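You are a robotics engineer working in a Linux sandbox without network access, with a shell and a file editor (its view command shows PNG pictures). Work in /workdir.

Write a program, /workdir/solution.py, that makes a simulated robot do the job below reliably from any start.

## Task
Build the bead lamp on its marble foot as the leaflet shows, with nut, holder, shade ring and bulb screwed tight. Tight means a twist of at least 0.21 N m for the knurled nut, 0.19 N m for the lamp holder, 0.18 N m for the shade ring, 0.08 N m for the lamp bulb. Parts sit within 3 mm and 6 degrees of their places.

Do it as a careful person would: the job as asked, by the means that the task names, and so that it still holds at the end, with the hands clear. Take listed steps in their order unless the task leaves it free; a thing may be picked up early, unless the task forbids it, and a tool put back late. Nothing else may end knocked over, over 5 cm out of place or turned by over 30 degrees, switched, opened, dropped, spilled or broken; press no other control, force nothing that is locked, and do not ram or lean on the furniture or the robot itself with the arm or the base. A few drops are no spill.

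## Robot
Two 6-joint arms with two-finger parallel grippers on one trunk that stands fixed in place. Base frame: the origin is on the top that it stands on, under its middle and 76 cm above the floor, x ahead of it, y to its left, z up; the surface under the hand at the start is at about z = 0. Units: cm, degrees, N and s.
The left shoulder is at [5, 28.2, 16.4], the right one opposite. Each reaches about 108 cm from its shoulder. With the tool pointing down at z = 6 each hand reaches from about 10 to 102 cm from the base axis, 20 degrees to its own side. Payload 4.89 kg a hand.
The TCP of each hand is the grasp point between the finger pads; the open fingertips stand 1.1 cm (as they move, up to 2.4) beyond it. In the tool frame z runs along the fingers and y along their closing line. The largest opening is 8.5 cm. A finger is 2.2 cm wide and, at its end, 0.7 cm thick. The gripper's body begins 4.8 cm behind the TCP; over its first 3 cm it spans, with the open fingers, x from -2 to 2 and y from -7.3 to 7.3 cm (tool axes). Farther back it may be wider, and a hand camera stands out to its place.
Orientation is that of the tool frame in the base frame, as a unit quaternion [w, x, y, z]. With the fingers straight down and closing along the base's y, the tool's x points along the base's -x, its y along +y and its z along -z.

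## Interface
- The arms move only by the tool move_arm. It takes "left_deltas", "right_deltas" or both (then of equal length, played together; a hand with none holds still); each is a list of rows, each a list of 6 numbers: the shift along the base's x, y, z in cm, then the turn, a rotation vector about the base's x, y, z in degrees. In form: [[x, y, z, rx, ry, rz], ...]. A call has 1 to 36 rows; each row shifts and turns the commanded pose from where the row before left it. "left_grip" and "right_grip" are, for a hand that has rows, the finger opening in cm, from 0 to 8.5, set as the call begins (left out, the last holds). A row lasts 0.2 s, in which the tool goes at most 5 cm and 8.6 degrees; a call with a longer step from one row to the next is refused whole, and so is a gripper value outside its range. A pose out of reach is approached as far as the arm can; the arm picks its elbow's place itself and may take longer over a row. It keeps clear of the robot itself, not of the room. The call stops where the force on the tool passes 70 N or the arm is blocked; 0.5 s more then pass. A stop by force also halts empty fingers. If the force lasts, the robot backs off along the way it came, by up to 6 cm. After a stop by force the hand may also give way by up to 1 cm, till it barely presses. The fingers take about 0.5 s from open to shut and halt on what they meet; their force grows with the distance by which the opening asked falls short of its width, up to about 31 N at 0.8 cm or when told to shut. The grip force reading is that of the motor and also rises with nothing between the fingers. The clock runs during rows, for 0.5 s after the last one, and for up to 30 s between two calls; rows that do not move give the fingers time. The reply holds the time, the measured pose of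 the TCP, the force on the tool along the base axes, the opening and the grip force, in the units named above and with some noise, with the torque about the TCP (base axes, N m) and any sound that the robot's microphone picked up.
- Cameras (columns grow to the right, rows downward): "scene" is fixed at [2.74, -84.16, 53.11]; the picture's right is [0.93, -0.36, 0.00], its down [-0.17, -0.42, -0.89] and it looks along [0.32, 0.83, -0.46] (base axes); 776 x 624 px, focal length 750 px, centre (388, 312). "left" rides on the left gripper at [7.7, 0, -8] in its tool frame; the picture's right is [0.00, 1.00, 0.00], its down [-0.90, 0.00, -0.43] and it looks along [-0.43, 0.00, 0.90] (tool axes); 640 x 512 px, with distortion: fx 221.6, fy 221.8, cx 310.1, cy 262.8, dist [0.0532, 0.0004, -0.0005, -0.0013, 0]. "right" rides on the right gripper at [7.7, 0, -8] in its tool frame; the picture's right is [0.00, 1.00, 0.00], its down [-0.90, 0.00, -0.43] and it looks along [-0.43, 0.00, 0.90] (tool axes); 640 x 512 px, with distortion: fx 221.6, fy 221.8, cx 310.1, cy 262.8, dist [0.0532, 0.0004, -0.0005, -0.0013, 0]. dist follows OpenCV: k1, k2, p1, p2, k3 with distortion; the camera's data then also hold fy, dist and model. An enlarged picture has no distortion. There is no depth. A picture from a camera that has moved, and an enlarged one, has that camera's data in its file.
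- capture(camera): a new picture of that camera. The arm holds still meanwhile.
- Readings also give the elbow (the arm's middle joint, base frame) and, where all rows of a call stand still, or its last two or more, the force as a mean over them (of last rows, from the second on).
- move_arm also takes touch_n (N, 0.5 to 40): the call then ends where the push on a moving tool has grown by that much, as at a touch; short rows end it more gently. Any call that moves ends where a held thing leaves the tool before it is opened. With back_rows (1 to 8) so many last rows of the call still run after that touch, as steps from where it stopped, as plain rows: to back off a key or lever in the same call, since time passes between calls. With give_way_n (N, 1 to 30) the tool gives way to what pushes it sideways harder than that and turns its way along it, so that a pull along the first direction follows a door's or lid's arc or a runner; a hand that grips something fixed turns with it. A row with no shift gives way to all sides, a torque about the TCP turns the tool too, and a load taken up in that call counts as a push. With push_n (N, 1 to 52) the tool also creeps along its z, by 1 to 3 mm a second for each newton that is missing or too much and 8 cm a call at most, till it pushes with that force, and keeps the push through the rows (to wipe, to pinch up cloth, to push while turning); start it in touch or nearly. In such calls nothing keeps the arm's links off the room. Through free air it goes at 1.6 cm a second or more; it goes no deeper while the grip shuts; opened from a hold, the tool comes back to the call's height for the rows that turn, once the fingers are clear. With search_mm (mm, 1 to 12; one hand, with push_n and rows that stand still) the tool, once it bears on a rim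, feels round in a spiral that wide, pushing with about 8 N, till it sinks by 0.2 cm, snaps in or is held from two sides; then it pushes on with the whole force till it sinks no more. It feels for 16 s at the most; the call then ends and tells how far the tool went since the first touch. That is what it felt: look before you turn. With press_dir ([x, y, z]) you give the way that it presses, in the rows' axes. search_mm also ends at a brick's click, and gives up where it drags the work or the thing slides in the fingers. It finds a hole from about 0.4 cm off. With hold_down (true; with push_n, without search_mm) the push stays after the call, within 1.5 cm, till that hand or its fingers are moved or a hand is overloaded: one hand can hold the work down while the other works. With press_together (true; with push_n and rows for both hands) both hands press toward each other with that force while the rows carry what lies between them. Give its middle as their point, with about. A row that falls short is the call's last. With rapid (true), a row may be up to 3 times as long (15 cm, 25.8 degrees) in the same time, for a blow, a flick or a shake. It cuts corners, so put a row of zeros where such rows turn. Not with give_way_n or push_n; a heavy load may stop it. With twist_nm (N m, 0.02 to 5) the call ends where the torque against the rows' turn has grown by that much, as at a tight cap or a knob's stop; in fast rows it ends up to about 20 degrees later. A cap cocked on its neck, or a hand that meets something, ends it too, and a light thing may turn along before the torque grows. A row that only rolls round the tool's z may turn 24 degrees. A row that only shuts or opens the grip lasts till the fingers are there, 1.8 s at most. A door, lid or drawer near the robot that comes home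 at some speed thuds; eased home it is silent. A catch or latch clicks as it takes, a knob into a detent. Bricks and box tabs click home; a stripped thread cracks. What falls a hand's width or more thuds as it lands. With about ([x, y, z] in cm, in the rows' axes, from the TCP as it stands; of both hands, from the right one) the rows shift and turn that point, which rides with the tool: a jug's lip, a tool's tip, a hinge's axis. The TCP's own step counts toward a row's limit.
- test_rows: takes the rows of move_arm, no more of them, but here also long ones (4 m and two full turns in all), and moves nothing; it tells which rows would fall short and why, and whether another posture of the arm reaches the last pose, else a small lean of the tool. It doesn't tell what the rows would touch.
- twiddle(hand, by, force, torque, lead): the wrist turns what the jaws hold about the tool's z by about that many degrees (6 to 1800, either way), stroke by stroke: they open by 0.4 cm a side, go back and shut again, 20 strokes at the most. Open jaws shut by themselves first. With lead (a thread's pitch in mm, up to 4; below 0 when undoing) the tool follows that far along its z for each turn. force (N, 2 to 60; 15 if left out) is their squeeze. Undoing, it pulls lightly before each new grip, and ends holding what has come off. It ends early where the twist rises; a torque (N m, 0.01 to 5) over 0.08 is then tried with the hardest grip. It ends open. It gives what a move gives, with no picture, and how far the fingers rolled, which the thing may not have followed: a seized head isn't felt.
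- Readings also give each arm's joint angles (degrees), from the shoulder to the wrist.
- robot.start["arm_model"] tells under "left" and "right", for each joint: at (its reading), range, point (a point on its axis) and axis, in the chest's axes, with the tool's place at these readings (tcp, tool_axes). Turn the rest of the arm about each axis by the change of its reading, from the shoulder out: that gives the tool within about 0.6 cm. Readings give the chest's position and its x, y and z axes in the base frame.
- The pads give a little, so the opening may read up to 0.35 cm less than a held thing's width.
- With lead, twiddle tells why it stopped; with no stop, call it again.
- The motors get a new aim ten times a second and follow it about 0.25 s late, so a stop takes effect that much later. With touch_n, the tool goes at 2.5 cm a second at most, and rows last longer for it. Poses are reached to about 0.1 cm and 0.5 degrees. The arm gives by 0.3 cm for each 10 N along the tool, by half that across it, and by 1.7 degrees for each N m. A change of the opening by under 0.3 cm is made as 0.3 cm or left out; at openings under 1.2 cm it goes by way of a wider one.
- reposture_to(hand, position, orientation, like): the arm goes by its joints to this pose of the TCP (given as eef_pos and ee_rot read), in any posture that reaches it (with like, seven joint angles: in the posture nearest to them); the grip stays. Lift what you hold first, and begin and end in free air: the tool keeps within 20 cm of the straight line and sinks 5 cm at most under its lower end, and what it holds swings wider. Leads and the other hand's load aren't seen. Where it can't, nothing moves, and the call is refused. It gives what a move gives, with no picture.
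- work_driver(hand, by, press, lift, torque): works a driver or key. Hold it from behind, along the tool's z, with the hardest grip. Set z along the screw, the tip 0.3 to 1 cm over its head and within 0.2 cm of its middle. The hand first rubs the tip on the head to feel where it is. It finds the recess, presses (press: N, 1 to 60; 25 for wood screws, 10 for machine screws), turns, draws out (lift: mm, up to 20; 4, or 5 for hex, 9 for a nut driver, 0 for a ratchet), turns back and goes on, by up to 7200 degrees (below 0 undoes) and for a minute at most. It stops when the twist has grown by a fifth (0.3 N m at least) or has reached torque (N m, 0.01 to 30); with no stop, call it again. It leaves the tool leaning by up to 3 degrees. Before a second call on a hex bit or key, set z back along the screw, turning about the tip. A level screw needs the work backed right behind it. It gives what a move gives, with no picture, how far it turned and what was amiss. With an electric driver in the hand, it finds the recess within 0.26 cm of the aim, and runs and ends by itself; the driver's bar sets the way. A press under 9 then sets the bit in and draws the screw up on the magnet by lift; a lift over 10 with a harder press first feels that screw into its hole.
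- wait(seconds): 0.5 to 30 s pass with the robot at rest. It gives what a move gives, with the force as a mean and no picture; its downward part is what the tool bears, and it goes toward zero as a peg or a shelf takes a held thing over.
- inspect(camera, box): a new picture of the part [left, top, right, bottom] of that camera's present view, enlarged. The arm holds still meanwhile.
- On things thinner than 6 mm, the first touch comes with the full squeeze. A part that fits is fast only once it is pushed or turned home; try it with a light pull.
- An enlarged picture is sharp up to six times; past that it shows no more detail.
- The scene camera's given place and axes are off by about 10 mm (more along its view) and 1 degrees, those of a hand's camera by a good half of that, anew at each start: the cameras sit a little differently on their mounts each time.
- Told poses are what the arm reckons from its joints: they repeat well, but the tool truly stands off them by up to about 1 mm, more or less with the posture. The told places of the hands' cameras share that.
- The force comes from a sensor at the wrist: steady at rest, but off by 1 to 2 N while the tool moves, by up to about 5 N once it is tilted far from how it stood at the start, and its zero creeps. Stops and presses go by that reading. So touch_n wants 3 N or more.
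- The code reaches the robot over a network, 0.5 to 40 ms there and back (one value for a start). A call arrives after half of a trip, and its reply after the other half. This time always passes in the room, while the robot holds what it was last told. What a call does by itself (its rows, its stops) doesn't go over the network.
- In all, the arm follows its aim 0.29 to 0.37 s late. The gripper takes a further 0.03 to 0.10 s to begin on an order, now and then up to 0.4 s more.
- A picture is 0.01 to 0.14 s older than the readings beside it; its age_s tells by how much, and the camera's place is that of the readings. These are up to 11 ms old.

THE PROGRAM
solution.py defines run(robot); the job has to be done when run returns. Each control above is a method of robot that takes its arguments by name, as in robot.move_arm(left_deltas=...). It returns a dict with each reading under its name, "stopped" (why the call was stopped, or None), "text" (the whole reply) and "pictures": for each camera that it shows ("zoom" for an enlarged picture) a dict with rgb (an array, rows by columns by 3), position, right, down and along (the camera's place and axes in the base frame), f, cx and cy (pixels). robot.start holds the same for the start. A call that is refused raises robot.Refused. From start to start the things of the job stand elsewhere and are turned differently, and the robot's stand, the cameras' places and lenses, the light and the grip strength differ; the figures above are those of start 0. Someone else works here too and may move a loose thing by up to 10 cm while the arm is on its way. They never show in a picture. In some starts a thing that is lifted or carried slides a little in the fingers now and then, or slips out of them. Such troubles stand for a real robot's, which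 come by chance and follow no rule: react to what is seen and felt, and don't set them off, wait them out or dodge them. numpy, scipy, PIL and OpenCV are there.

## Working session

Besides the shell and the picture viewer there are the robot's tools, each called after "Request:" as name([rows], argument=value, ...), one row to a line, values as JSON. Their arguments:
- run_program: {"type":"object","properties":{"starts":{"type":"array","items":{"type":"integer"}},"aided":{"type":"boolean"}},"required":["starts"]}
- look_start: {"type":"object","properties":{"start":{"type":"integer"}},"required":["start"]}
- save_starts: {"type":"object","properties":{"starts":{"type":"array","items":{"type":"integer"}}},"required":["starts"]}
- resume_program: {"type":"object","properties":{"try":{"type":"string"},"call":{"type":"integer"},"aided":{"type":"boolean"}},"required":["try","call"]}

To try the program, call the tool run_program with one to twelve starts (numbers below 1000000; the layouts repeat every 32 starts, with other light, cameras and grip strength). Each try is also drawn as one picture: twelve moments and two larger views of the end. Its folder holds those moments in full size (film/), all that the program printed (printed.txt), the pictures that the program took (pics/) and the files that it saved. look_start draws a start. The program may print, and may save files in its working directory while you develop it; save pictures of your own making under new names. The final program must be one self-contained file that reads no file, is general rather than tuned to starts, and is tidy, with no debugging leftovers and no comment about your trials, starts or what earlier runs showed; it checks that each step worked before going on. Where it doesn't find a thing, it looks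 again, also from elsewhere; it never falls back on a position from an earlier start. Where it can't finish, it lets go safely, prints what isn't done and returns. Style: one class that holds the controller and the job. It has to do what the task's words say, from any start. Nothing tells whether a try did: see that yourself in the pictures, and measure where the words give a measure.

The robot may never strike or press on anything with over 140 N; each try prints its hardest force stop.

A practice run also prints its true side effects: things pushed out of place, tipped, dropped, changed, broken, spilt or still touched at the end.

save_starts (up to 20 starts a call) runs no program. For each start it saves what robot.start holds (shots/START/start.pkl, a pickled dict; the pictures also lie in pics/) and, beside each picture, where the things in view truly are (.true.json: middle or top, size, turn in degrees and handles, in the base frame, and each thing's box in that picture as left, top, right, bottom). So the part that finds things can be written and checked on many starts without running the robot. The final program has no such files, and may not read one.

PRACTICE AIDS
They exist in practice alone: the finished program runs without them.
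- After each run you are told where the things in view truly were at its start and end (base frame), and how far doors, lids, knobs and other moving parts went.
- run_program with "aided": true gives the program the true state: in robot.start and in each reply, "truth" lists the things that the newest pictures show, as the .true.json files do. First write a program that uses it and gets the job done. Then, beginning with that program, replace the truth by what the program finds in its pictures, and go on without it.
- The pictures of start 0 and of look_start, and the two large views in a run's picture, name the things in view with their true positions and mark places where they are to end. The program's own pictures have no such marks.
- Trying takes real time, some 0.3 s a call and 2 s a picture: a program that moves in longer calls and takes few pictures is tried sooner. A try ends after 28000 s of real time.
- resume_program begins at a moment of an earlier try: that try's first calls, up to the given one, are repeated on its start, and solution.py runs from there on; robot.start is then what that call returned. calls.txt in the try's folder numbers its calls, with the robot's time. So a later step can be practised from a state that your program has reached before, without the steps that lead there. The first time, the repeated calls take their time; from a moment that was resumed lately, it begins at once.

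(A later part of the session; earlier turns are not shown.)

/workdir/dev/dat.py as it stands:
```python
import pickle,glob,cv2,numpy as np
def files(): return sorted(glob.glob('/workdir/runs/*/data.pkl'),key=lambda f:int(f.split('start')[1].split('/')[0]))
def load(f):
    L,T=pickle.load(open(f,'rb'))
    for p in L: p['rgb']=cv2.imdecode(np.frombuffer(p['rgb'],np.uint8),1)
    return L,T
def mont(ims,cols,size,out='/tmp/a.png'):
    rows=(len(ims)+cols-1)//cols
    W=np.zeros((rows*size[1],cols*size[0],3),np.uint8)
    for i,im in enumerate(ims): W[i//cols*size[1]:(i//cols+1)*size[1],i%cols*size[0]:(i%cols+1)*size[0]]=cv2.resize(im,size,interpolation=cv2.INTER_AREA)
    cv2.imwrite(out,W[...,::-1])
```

View /tmp/a.png

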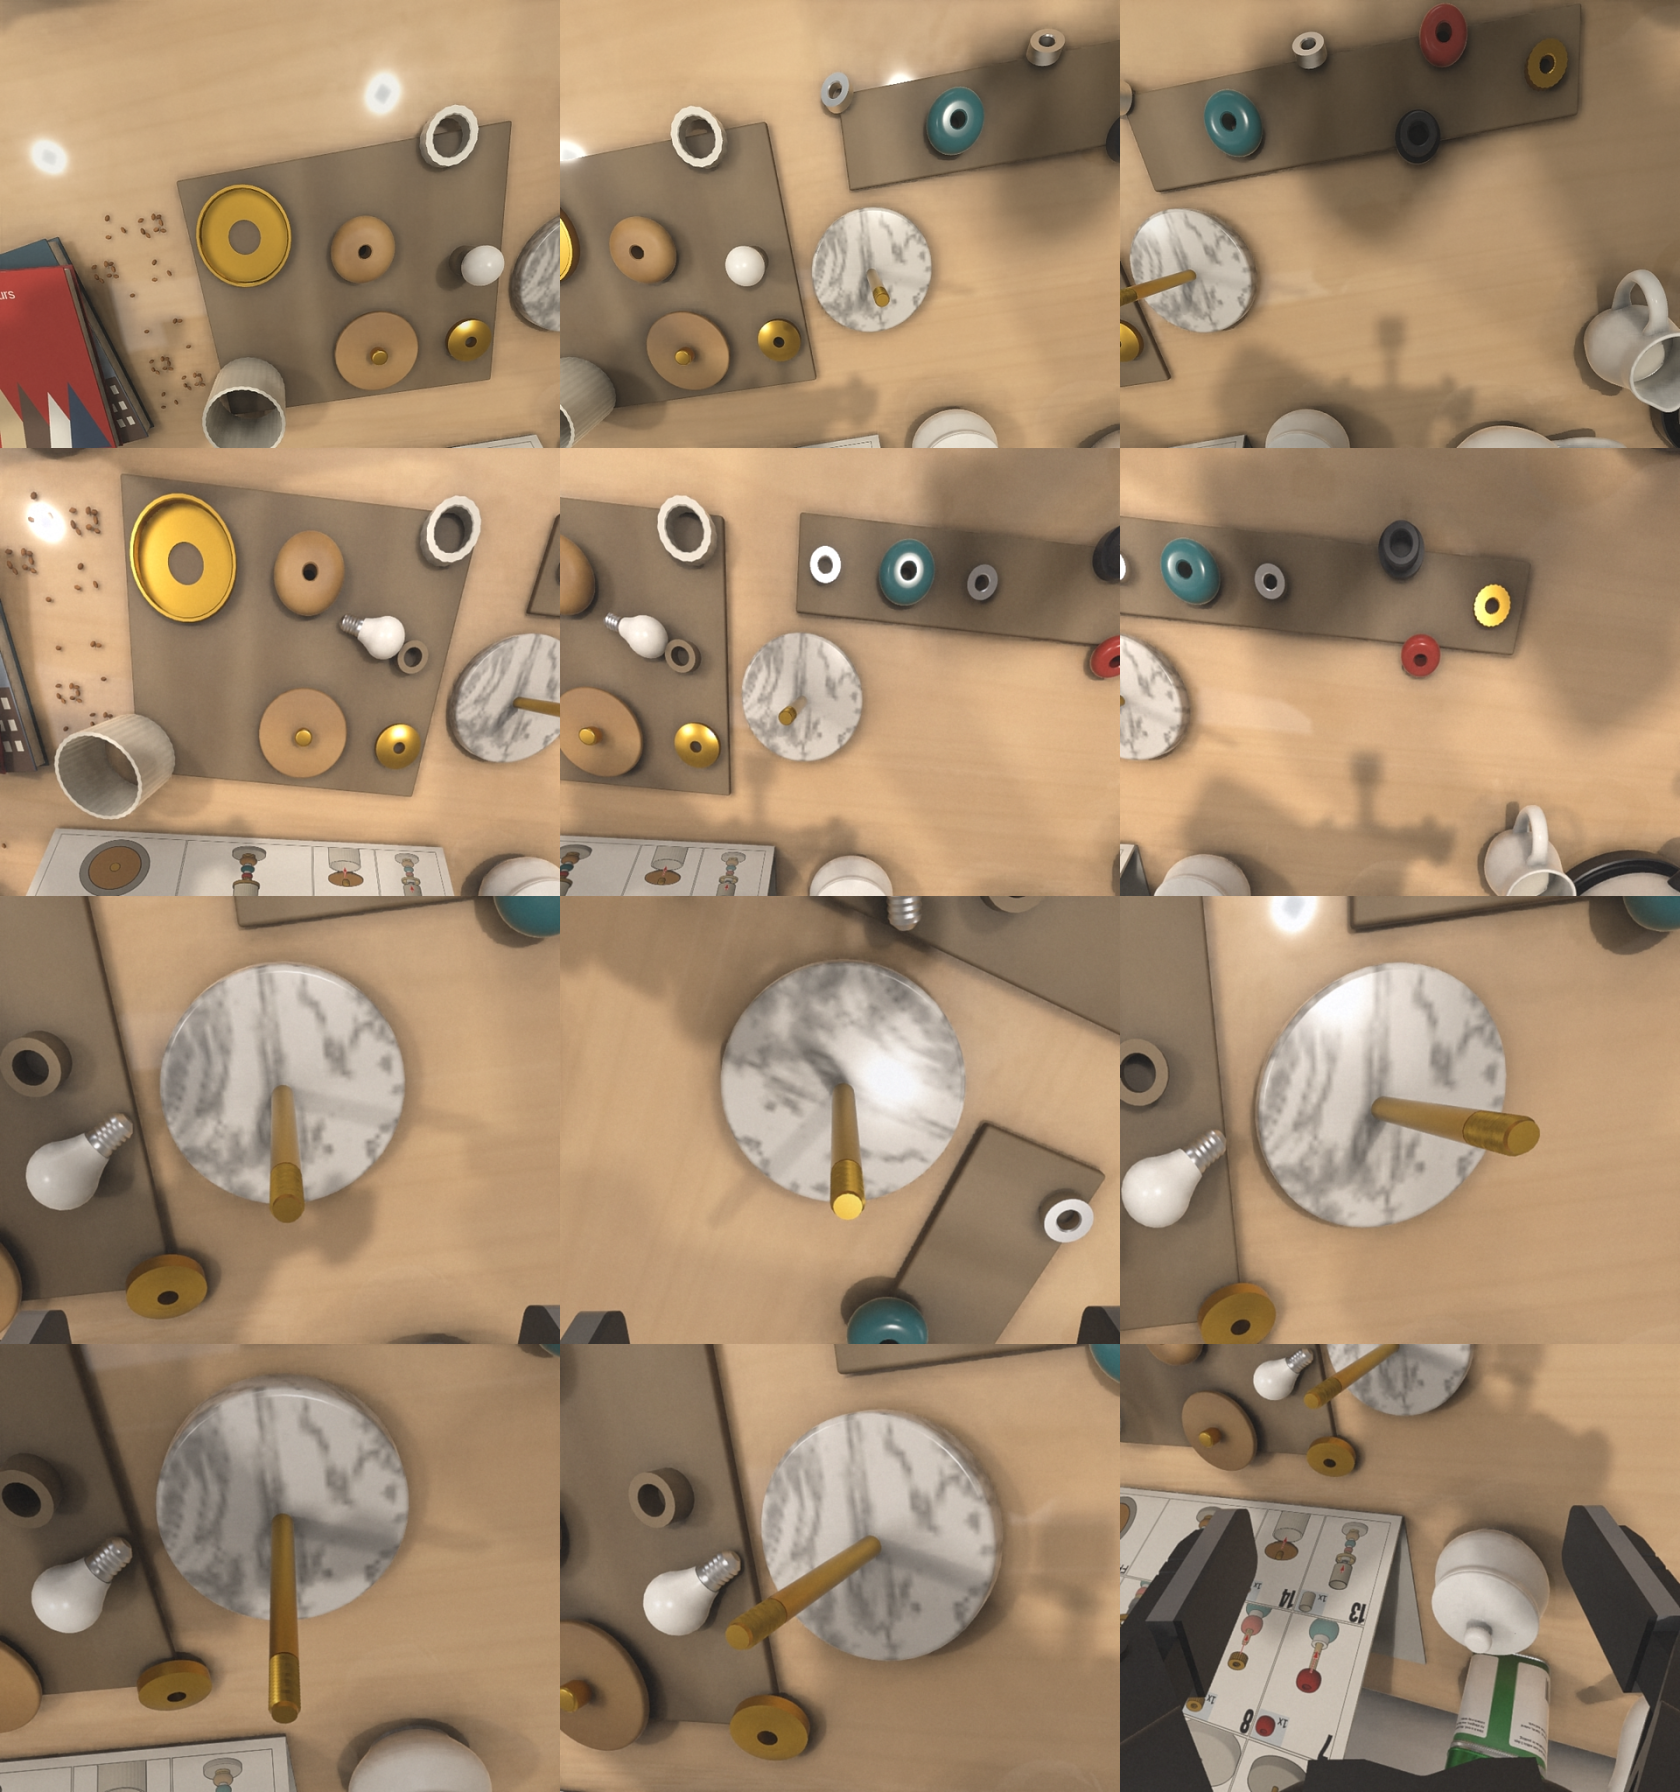

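```bash
cd /workdir/dev; cat > cal_test.py <<'E'
from dat import *
from types import SimpleNamespace as NS
from scipy.optimize import least_squares
from scipy.spatial.transform import Rotation as Rot
np.set_printoptions(precision=2,suppress=True,linewidth=170)
def raw(p): return NS(rgb=p['rgb'],pos=np.array(p['position']),axes=np.array([p['right'],p['down'],p['along']]),f=p['f'],c=np.array([p['cx'],p['cy']]))
def corr(v,e): return NS(rgb=v.rgb,f=v.f,c=v.c,pos=v.pos+e[3:6]@v.axes,axes=Rot.from_rotvec(e[:3]).as_matrix()@v.axes)
def project(v,P):
    q=(P-v.pos)@v.axes.T; return q[...,:2]/q[...,2:]*v.f+v.c-.5
def onplane(v,uv,z):
    d=np.c_[(uv+.5-v.c)/v.f,np.ones(len(uv))]@v.axes
    return v.pos+d*((z-v.pos[2])/d[:,2])[:,None]
def calibrate(vs,F,free=False):
    sift=cv2.SIFT_create(contrastThreshold=.01,enable_precise_upscale=True); fs=[]
    g=np.arange(-7,7,.04); G=np.stack(np.meshgrid(g+F[0],g+F[1],[1.8],indexing='ij'),-1)[:,:,0]
    for v in vs:
        m=project(v,G).astype(np.float32)
        im=cv2.remap(cv2.cvtColor(v.rgb,cv2.COLOR_RGB2GRAY),m[...,0],m[...,1],cv2.INTER_LINEAR)
        k,d=sift.detectAndCompute(im,(np.linalg.norm(G[...,:2]-F[:2],axis=-1)<5.5).astype(np.uint8))
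        P=np.array([[g[0]+F[0]+.04*p.pt[1],g[0]+F[1]+.04*p.pt[0],1.8] for p in k])
        fs.append((project(v,P),d,P))
    M=[]
    for i in range(len(vs)):
        for j in range(i):
            mm=[(a.queryIdx,a.trainIdx) for a,b in cv2.BFMatcher().knnMatch(fs[i][1],fs[j][1],k=2) if a.distance<.7*b.distance]
            a,b=np.array(mm).T; d=fs[i][2][a]-fs[j][2][b]; ok=np.linalg.norm(d-np.median(d,0),axis=1)<.5
            M.append((i,j,fs[i][0][a[ok]],fs[j][0][b[ok]]))
    def res(e,sep=False):
        c=[corr(v,e) for v in vs]; z=1.8+e[6]
        r=[(onplane(c[i],a,z)-onplane(c[j],b,z))[:,:2] for i,j,a,b in M]
        if sep: return r
        return np.r_[np.concatenate(r).ravel(),e[6]*(0.001 if free else 10)]
    s=least_squares(res,np.zeros(7),loss='soft_l1',f_scale=.02,x_scale=[.01]*3+[.5]*4)
    r=res(s.x,True)
    return s.x,r
if __name__=='__main__':
  for f in files():
    L,T=load(f); F=np.array([t for t in T if t['name']=='lamp foot'][0]['centre'])
    vs=[raw(p) for p in L if p['tag']=='calib']
    print(f)
    for sub,free in (([0,1,2,3,4,5],0),([0,1,2,3,4,5],1),([0,1,2,3],0),([0,1,2,4],0)):
        e,r=calibrate([vs[i] for i in sub],F,free)
        tcp=np.array([[0,1,0],[-.9023,0,-.4311],[-.4311,0,.9023]])@[-7.7,0,8]
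        t2=Rot.from_rotvec(e[:3]).as_matrix()@(tcp+[0,0,0]-e[3:6])
        print(sub,np.degrees(e[:3]),e[3:],'tcp in cam',t2,'n',sum(map(len,r)),'med',np.median(np.abs(np.concatenate(r))).round(3),'worst pair',max(np.linalg.norm(np.median(a,0)) for a in r).round(3))
E
python3 cal_test.py
```

```text
/workdir/runs/016_start32/data.pkl
[0, 1, 2, 3, 4, 5] [-0.67  0.01  0.01] [ 0.1   0.3  -1.01  0.03] tcp in cam [-0.1   3.33 11.51] n 769 med 0.016 worst pair 0.045
[0, 1, 2, 3, 4, 5] [-0.7   0.04  0.03] [ 0.11  0.32 -1.02  0.03] tcp in cam [-0.11  3.32 11.52] n 769 med 0.016 worst pair 0.044
[0, 1, 2, 3] [-0.42 -0.22 -0.05] [-0.03  0.18 -1.05 -0.  ] tcp in cam [-0.02  3.4  11.57] n 283 med 0.015 worst pair 0.029
[0, 1, 2, 4] [-0.48 -0.04 -0.61] [ 0.02  0.23 -1.17  0.  ] tcp in cam [ 0.01  3.37 11.68] n 284 med 0.015 worst pair 0.027
/workdir/runs/016_start33/data.pkl
[0, 1, 2, 3, 4, 5] [ 0.38  0.23 -0.04] [-0.6   0.26  0.5  -0.01] tcp in cam [ 0.64  3.17 10.06] n 589 med 0.012 worst pair 0.024
[0, 1, 2, 3, 4, 5] [ 0.41  0.2  -0.06] [-0.62  0.24  0.51 -0.02] tcp in cam [ 0.66  3.18 10.05] n 589 med 0.012 worst pair 0.023
[0, 1, 2, 3] [ 0.57  0.12 -0.12] [-0.66  0.18  0.5   0.  ] tcp in cam [ 0.69  3.22 10.07] n 233 med 0.009 worst pair 0.011
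[0, 1, 2, 4] [ 0.68 -0.05  0.17] [-0.71  0.12  0.56  0.  ] tcp in cam [ 0.69  3.27 10.02] n 190 med 0.009 worst pair 0.012
/workdir/runs/016_start34/data.pkl
[0, 1, 2, 3, 4, 5] [0.36 0.42 0.38] [ 0.17  0.17  0.08 -0.02] tcp in cam [-0.12  3.26 10.48] n 684 med 0.011 worst pair 0.017
[0, 1, 2, 3, 4, 5] [0.38 0.4  0.37] [ 0.16  0.16  0.08 -0.02] tcp in cam [-0.11  3.27 10.48] n 684 med 0.011 worst pair 0.016
[0, 1, 2, 3] [-0.01  0.29  0.45] [0.12 0.35 0.11 0.  ] tcp in cam [-0.09  3.15 10.43] n 269 med 0.01 worst pair 0.016
[0, 1, 2, 4] [0.04 0.35 0.33] [0.13 0.33 0.11 0.  ] tcp in cam [-0.09  3.16 10.44] n 262 med 0.01 worst pair 0.015
/workdir/runs/016_start35/data.pkl
[0, 1, 2, 3, 4, 5] [-0.2  -0.23 -0.79] [-0.37  0.15  0.11 -0.02] tcp in cam [ 0.37  3.38 10.42] n 629 med 0.012 worst pair 0.02
[0, 1, 2, 3, 4, 5] [-0.17 -0.26 -0.81] [-0.38  0.13  0.12 -0.03] tcp in cam [ 0.38  3.39 10.41] n 629 med 0.012 worst pair 0.019
[0, 1, 2, 3] [-0.25 -0.15 -0.8 ] [-0.33  0.18  0.1  -0.  ] tcp in cam [ 0.35  3.36 10.43] n 240 med 0.011 worst pair 0.015
[0, 1, 2, 4] [-0.38 -0.23 -0.61] [-0.35  0.22  0.22  0.  ] tcp in cam [ 0.35  3.34 10.3 ] n 216 med 0.011 worst pair 0.018
/workdir/runs/016_start36/data.pkl
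[0, 1, 2, 3, 4, 5] [ 0.27 -0.67 -0.46] [ 0.21  0.24 -0.18 -0.  ] tcp in cam [-0.31  3.21 10.73] n 580 med 0.013 worst pair 0.021
[0, 1, 2, 3, 4, 5] [ 0.3  -0.71 -0.48] [ 0.2   0.22 -0.17 -0.01] tcp in cam [-0.3   3.22 10.72] n 580 med 0.012 worst pair 0.02
[0, 1, 2, 3] [ 0.26 -0.66 -0.47] [ 0.22  0.24 -0.18  0.  ] tcp in cam [-0.32  3.21 10.73] n 243 med 0.013 worst pair 0.02
[0, 1, 2, 4] [ 0.43 -0.54 -0.56] [ 0.27  0.15 -0.12  0.  ] tcp in cam [-0.34  3.27 10.68] n 203 med 0.014 worst pair 0.021
/workdir/runs/016_start38/data.pkl
[0, 1, 2, 3, 4, 5] [0.71 0.55 0.23] [ 0.29 -0.05  0.34  0.04] tcp in cam [-0.21  3.42 10.25] n 486 med 0.015 worst pair 0.022
[0, 1, 2, 3, 4, 5] [0.67 0.59 0.26] [ 0.32 -0.02  0.32  0.05] tcp in cam [-0.23  3.4  10.26] n 486 med 0.015 worst pair 0.019
[0, 1, 2, 3] [0.57 0.48 0.26] [ 0.27 -0.    0.39  0.  ] tcp in cam [-0.2   3.4  10.18] n 197 med 0.011 worst pair 0.011
[0, 1, 2, 4] [0.56 0.37 0.28] [0.22 0.04 0.2  0.  ] tcp in cam [-0.17  3.36 10.37] n 177 med 0.013 worst pair 0.018
```

```bash
cd /workdir; ls -la . dev; cat dev/lib0.py; cat dev/cal_test.py; cat dev/dat.py
```

```text
.:
total 44
drwxr-xr-x  7 agent agent 4096 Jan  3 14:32 .
drwxr-xr-x 22 root  root  4096 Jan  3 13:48 ..
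drwxr-xr-x  2 agent agent 4096 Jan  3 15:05 dev
-rw-r--r--  1 agent agent  234 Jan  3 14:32 p.sh
drwxr-xr-x  2 agent agent 4096 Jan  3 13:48 pics
drwxr-xr-x 21 agent agent 4096 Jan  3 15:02 runs
drwxr-xr-x 34 agent agent 4096 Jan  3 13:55 shots
-rw-r--r--  1 agent agent 5676 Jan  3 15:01 solution.py
drwxr-xr-x  3 agent agent 4096 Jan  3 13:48 start0
-rw-r--r--  1 agent agent  426 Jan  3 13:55 tab.py

dev:
total 48
drwxr-xr-x 2 agent agent 4096 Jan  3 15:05 .
drwxr-xr-x 7 agent agent 4096 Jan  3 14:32 ..
-rw-r--r-- 1 agent agent 2677 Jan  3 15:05 cal_test.py
-rw-r--r-- 1 agent agent  606 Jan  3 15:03 dat.py
-rw-r--r-- 1 agent agent  913 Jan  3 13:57 e1.py
-rw-r--r-- 1 agent agent 1190 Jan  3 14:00 e2.py
-rw-r--r-- 1 agent agent 1440 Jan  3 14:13 e3.py
-rw-r--r-- 1 agent agent 1087 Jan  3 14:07 e4.py
-rw-r--r-- 1 agent agent  611 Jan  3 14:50 e5.py
-rw-r--r-- 1 agent agent 1948 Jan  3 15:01 e6.py
-rw-r--r-- 1 agent agent 3728 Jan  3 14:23 lib0.py
import numpy as np, pickle, time
from scipy.spatial.transform import Rotation as Rot
DOWN=np.diag([-1.,1,-1])
def rot(axis,deg):
    a=np.array(axis,float); return Rot.from_rotvec(a/np.linalg.norm(a)*np.radians(deg)).as_matrix()
def ori(yaw=0,pitch=0):
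    return rot([0,0,1],yaw)@rot([0,1,0],pitch)@DOWN
class X:
    def __init__(s,robot):
        s.robot=robot; s.r=robot.start
        s.cmd={h:s.pose(h) for h in('left','right')}
        s.T={}
        s.upd(s.r)
    def upd(s,r):
        if 'right_ee_rot' in r: s.r=r
        for t in r.get('truth',[]) or []:
            s.T[t['name']]=t
        return r
    def pose(s,h):
        q=s.r[h+'_ee_rot']
        return np.array(s.r[h+'_eef_pos']),Rot.from_quat([q[1],q[2],q[3],q[0]]).as_matrix()
    def go(s,h,p,R=None,step=4.,astep=8.,grip=None,still=0,meas=False,**kw):
        p0,R0=s.pose(h) if meas else s.cmd[h]
        if R is None:R=R0
        p=np.array(p,float)
        rv=np.degrees(Rot.from_matrix(R@R0.T).as_rotvec())
        n=max(1,int(np.ceil(max(np.linalg.norm(p-p0)/step,np.linalg.norm(rv)/astep))))
        rows=[list(map(float,np.r_[(p-p0)/n,rv/n]))]*n+[[0.]*6]*still
        while rows:
            a={h+'_deltas':rows[:36]}; rows=rows[36:]
            if grip is not None:a[h+'_grip']=grip
            s.upd(s.robot.move_arm(**a,**kw))
            if s.r['stopped']:
                break
        s.cmd[h]=(p,R) if not s.r['stopped'] else s.pose(h)
        return s.r
    def show(s,h,tag=''):
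        r=s.r
        print(tag,r['time_s'],r[h+'_eef_pos'],r[h+'_ee_rot'],'F',r[h+'_ft_force'],'M',r[h+'_moment'],'o',r[h+'_opening'],r[h+'_finger_force'],r[h+'_joint angles'],r['stopped'],[k for k in r.get('pictures',{})])
    def zoom(s,h,P,half):
        p,R=s.pose(h)
        c=p+R@[7.7,0,-8]; A=R@np.array([[0,1,0],[-.9023,0,-.4311],[-.4311,0,.9023]]).T
        v=A.T@(np.array(P)-c); x=v[:2]/v[2]; x=x*(1+.0532*(x@x))
        u=x*221.6+[310.1,262.8]; w=half/v[2]*221.6
        return s.upd(s.robot.inspect(camera=h,box=[float(u[0]-w*1.25),float(u[1]-w),float(u[0]+w*1.25),float(u[1]+w)]))
def tip(w): return float(np.interp(w,[0,1.3,2.5,4,5.5,7,8.5],[2.38,2.43,2.39,2.23,2.0,1.61,1.08]))
def short(r,h='right'):
    t=r['text']; extra=[l for l in t.split('\n') if not l.startswith(('left','right_','chest','time_s'))]
    return f"t{r['time_s']} p{r[h+'_eef_pos']} F{r[h+'_ft_force']} M{r[h+'_moment']} o{r[h+'_opening']}/{r[h+'_finger_force']} j6 {r[h+'_joint angles'][-1]} | {' '.join(extra)[:330]}"
X.show=lambda s,h,tag='':print(tag,short(s.r,h))
def trows(x,h,*poses):
    p0,R0=x.cmd[h]; rows=[]
    for p,R in poses:
        rows.append(list(map(float,np.r_[np.array(p)-p0,np.degrees(Rot.from_matrix(R@R0.T).as_rotvec())]))); p0,R0=np.array(p,float),R
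    return x.robot.test_rows(**{h+'_deltas':rows})
def fk(model,q):
    M=np.eye(4)
    for a,p,ax,v in zip(model['at'],model['point'],model['axis'],q):
        if not any(ax): continue
        R=rot(ax,v-a); T=np.eye(4); T[:3,:3]=R; T[:3,3]=p-R@p; M=M@T
    return M[:3,:3]@model['tcp']+M[:3,3]+[0,0,16.4], M[:3,:3]@np.array(model['tool_axes']).T
def repo(x,h,q):
    p,R=fk(x.robot.start['arm_model'][h],q); qq=Rot.from_matrix(R).as_quat()
    x.upd(x.robot.reposture_to(hand=h,position=p.tolist(),orientation=[float(qq[3]),*map(float,qq[:3])],like=q)); x.cmd[h]=x.pose(h)
    print(h,q,x.r[h+'_eef_pos'],x.r[h+'_joint angles'],x.r[h+'_elbow'],x.r['stopped'])
def tr(x,*names):
    T=x.robot.capture(camera='right')['truth']
    print('   TRUTH',[(t['name'],t['centre'],t['yaw'],t['tilt']) for t in T if any(n in t['name'] for n in names)])
def spin(x,h,deg,n,dz=0,still=0,**kw):
    x.upd(x.robot.move_arm(**{h+'_deltas':[[0,0,dz/n,0,0,-deg/n]]*n+[[0]*6]*still},**kw)); x.cmd[h]=x.pose(h)
from dat import *
from types import SimpleNamespace as NS
from scipy.optimize import least_squares
from scipy.spatial.transform import Rotation as Rot
np.set_printoptions(precision=2,suppress=True,linewidth=170)
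def raw(p): return NS(rgb=p['rgb'],pos=np.array(p['position']),axes=np.array([p['right'],p['down'],p['along']]),f=p['f'],c=np.array([p['cx'],p['cy']]))
def corr(v,e): return NS(rgb=v.rgb,f=v.f,c=v.c,pos=v.pos+e[3:6]@v.axes,axes=Rot.from_rotvec(e[:3]).as_matrix()@v.axes)
def project(v,P):
    q=(P-v.pos)@v.axes.T; return q[...,:2]/q[...,2:]*v.f+v.c-.5
def onplane(v,uv,z):
    d=np.c_[(uv+.5-v.c)/v.f,np.ones(len(uv))]@v.axes
    return v.pos+d*((z-v.pos[2])/d[:,2])[:,None]
def calibrate(vs,F,free=False):
    sift=cv2.SIFT_create(contrastThreshold=.01,enable_precise_upscale=True); fs=[]
    g=np.arange(-7,7,.04); G=np.stack(np.meshgrid(g+F[0],g+F[1],[1.8],indexing='ij'),-1)[:,:,0]
    for v in vs:
        m=project(v,G).astype(np.float32)
        im=cv2.remap(cv2.cvtColor(v.rgb,cv2.COLOR_RGB2GRAY),m[...,0],m[...,1],cv2.INTER_LINEAR)
        k,d=sift.detectAndCompute(im,(np.linalg.norm(G[...,:2]-F[:2],axis=-1)<5.5).astype(np.uint8))
        P=np.array([[g[0]+F[0]+.04*p.pt[1],g[0]+F[1]+.04*p.pt[0],1.8] for p in k])
        fs.append((project(v,P),d,P))
    M=[]
    for i in range(len(vs)):
        for j in range(i):
            mm=[(a.queryIdx,a.trainIdx) for a,b in cv2.BFMatcher().knnMatch(fs[i][1],fs[j][1],k=2) if a.distance<.7*b.distance]
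            a,b=np.array(mm).T; d=fs[i][2][a]-fs[j][2][b]; ok=np.linalg.norm(d-np.median(d,0),axis=1)<.5
            M.append((i,j,fs[i][0][a[ok]],fs[j][0][b[ok]]))
    def res(e,sep=False):
        c=[corr(v,e) for v in vs]; z=1.8+e[6]
        r=[(onplane(c[i],a,z)-onplane(c[j],b,z))[:,:2] for i,j,a,b in M]
        if sep: return r
        return np.r_[np.concatenate(r).ravel(),e[6]*(0.001 if free else 10)]
    s=least_squares(res,np.zeros(7),loss='soft_l1',f_scale=.02,x_scale=[.01]*3+[.5]*4)
    r=res(s.x,True)
    return s.x,r
if __name__=='__main__':
  for f in files():
    L,T=load(f); F=np.array([t for t in T if t['name']=='lamp foot'][0]['centre'])
    vs=[raw(p) for p in L if p['tag']=='calib']
    print(f)
    for sub,free in (([0,1,2,3,4,5],0),([0,1,2,3,4,5],1),([0,1,2,3],0),([0,1,2,4],0)):
        e,r=calibrate([vs[i] for i in sub],F,free)
        tcp=np.array([[0,1,0],[-.9023,0,-.4311],[-.4311,0,.9023]])@[-7.7,0,8]
        t2=Rot.from_rotvec(e[:3]).as_matrix()@(tcp+[0,0,0]-e[3:6])
        print(sub,np.degrees(e[:3]),e[3:],'tcp in cam',t2,'n',sum(map(len,r)),'med',np.median(np.abs(np.concatenate(r))).round(3),'worst pair',max(np.linalg.norm(np.median(a,0)) for a in r).round(3))
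import pickle,glob,cv2,numpy as np
def files(): return sorted(glob.glob('/workdir/runs/*/data.pkl'),key=lambda f:int(f.split('start')[1].split('/')[0]))
def load(f):
    L,T=pickle.load(open(f,'rb'))
    for p in L: p['rgb']=cv2.imdecode(np.frombuffer(p['rgb'],np.uint8),1)
    return L,T
def mont(ims,cols,size,out='/tmp/a.png'):
    rows=(len(ims)+cols-1)//cols
    W=np.zeros((rows*size[1],cols*size[0],3),np.uint8)
    for i,im in enumerate(ims): W[i//cols*size[1]:(i//cols+1)*size[1],i%cols*size[0]:(i%cols+1)*size[0]]=cv2.resize(im,size,interpolation=cv2.INTER_AREA)
    cv2.imwrite(out,W[...,::-1])
```

```bash
cd /workdir; cat dev/e3.py; cat dev/e5.py; cat dev/e6.py; cat tab.py; cat p.sh; ls runs
```

```text
def run(robot):
    x=X(robot); h='right'
    x.go(h,[35,-25,32],ori(0))
    repo(x,'left',[50,-28,0,66,38,90,50])
    T=robot.start['truth']
    F=np.array([32.2,.2])
    sp=[t for t in T if t['name']=='lamp spacer']
    N={t['name']:t for t in T}
    z=1.8
    for t,yaw in [(N['lamp collar'],0),(N['oak bead'],0),(sp[0],0),(N['teal bead'],0),(sp[1],0),(N['red bead'],0),(N['knurled nut'],0)]:
        c=t['centre']; w=t['size'][0]; H=t['size'][2]
        if c[1]>0: yaw=90
        tz=.8+.15+tip(w)
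        x.go(h,[c[0],c[1],18],ori(yaw),grip=min(8.5,w+1.5))
        x.go(h,[c[0],c[1],tz+1]); x.go(h,[c[0],c[1],tz],still=1)
        x.go(h,[c[0],c[1],tz],grip=0,still=4)
        off=x.pose(h)[0][2]-.8
        x.go(h,[c[0],c[1],18])
        x.go(h,[*F,13.1+off+1],ori(0),still=1)
        end=max(z+off,13.1-4.4)
        if t['name']=='knurled nut': break
        for zz in np.arange(13.1+off,end,-.7):
            x.go(h,[*F,zz],step=.4); print(x.r['right_eef_pos'][2],x.r['right_ft_force'],end=' ')
        x.go(h,[*F,end],step=.4,touch_n=3); x.show(h,'down')
        x.go(h,x.cmd[h][0],grip=w+1,still=3)
        x.go(h,[*F,18])
        z+=H
    print('off',off)
    x.go(h,[*F,z+off],step=.1,touch_n=3); x.show(h,'down')
    x.upd(robot.twiddle(hand=h,by=720,force=15,lead=1.0)); x.show(h,'tw'); print(x.r['text'])
    print([t for t in robot.capture(camera=h)['truth'] if 'nut' in t['name'] or 'foot' in t['name']])
    print(' '*1500)
def run(robot):
    x=X(robot); h='right'
    t=time.time()
    for k in range(4):
        x.upd(robot.twiddle(hand=h,by=1800,force=15,lead=1.5,torque=.07)); x.show(h,f'tw {time.time()-t:.0f}')
        tr(x,'nut','foot')
        if x.r['stopped']: break
    x.cmd[h]=x.pose(h)
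    spin(x,h,-(x.r['right_joint angles'][-1]+40),9); x.show(h,'back')
    spin(x,h,0,1,right_grip=0); x.show(h,'grip')
    spin(x,h,0,5,push_n=18); x.show(h,'push')
    for k in range(8):
        spin(x,h,5,2,push_n=18,still=2); x.show(h,'tight')
        if x.r['right_moment'][2]>.3: break
    tr(x,'nut','foot')
    print(' '*1500)
import cv2, json
def run(robot):
    t0=time.time()
    x=X(robot); h='right'; L=[]
    def keep(tag,z):
        p=dict(z['pictures']['zoom']); p['rgb']=cv2.imencode('.png',p['rgb'])[1].tobytes(); p['tag']=tag; p['pose']=x.pose(h); p['joints']=x.r[h+'_joint angles']; p['opening']=x.r[h+'_opening']; L.append(p)
    p=x.pose(h)[0]
    x.go(h,[p[0]-6,p[1],35],ori(0),step=5)
    x.go(h,[35,-25,32],ori(0),step=5)
    repo(x,'left',[50,-28,0,66,38,90,50])
    T={}
    def note(r):
        for t in r['truth']: T[(t['name'],tuple(t['centre']))]=t
    note(robot.start)
    for y in (-25,0,22):
        x.go(h,[35,y,32],ori(0),step=5); keep('survey',robot.inspect(camera=h,box=[150,30,470,286]))
        if y==0: note(robot.capture(camera=h))
    x.go(h,[33,2,18],ori(0,20),step=5); note(robot.capture(camera=h))
    F=[t for t in T.values() if t['name']=='lamp foot']
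    if not F:
        x.go(h,[33,2,18],ori(180,0),step=5); note(robot.capture(camera=h))
        F=[t for t in T.values() if t['name']=='lamp foot']
    F=np.array(F[0]['centre'] if F else [32,0,6.6]); F[2]=0
    for d,R in (([0,0,20],ori(-90)),([0,0,20],ori(0)),([0,0,20],ori(120)),([6,-8,19],ori(0)),([-3,0,20],ori(0,-20)),([0,8,22],rot([1,0,0],-20)@ori(0))):
        x.go(h,F+d,R,step=5); keep('calib',x.zoom(h,F+[0,0,5],9))
    keep('fingers',robot.inspect(camera=h,box=[160,220,460,460]))
    for y in (22,9,-6,-22):
        x.go(h,[31,y,18],ori(0),step=5)
        for t in list(T.values()):
            c=np.array(t['centre'])
            if t['name'].split()[0] in('lamp','oak','teal','red','shade','opal','knurled') and 'board' not in t['name'] and 'foot' not in t['name'] and (abs(c[1]-y)<13 or (y==-22 and c[1]<y)):
                try: keep('part:'+t['name']+':'+str(t['centre']),x.zoom(h,c,max(t['size'])*.6+1.2))
                except robot.Refused as e: print(e)
    pickle.dump((L,list(T.values())),open('data.pkl','wb'))
    print(time.time()-t0,t0%10000,' '*1500)
import json,glob
for s in range(32):
    th={}
    for c in ['scene','left','right']:
        for t in json.load(open(f'shots/{s}/pics/000_{c}.true.json'))['things']:
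            th[(t['name'],tuple(t['centre']))]=t
    print('==',s)
    print('; '.join(f"{k[0]} {t['centre']}"+(f" TILT{t['tilt']}" if t['tilt'] else '')+ (f" {t['size']}" if s<4 else '') for k,t in sorted(th.items()) if 'tea' != k[0][:3] or 'teal' in k[0]))
d=$(ls -d runs/* | tail -1); echo $d; grep -v '^left_\|^chest\|^right_' $d/printed.txt | sed "s/right joints allow a turn about the tool's z of: //; s/; the commanded pose now.*//; s/  */ /g" | cut -c1-${1:-300}; tail -1 $d/calls.txt
002_start1
004_start4
005_start5
006_start5
007_start5
008_start5
009_start5
010_start4
011_start5
012_start5
013_start5
014_start5
015_start5
016_start32
016_start33
016_start34
016_start35
016_start36
016_start38
```

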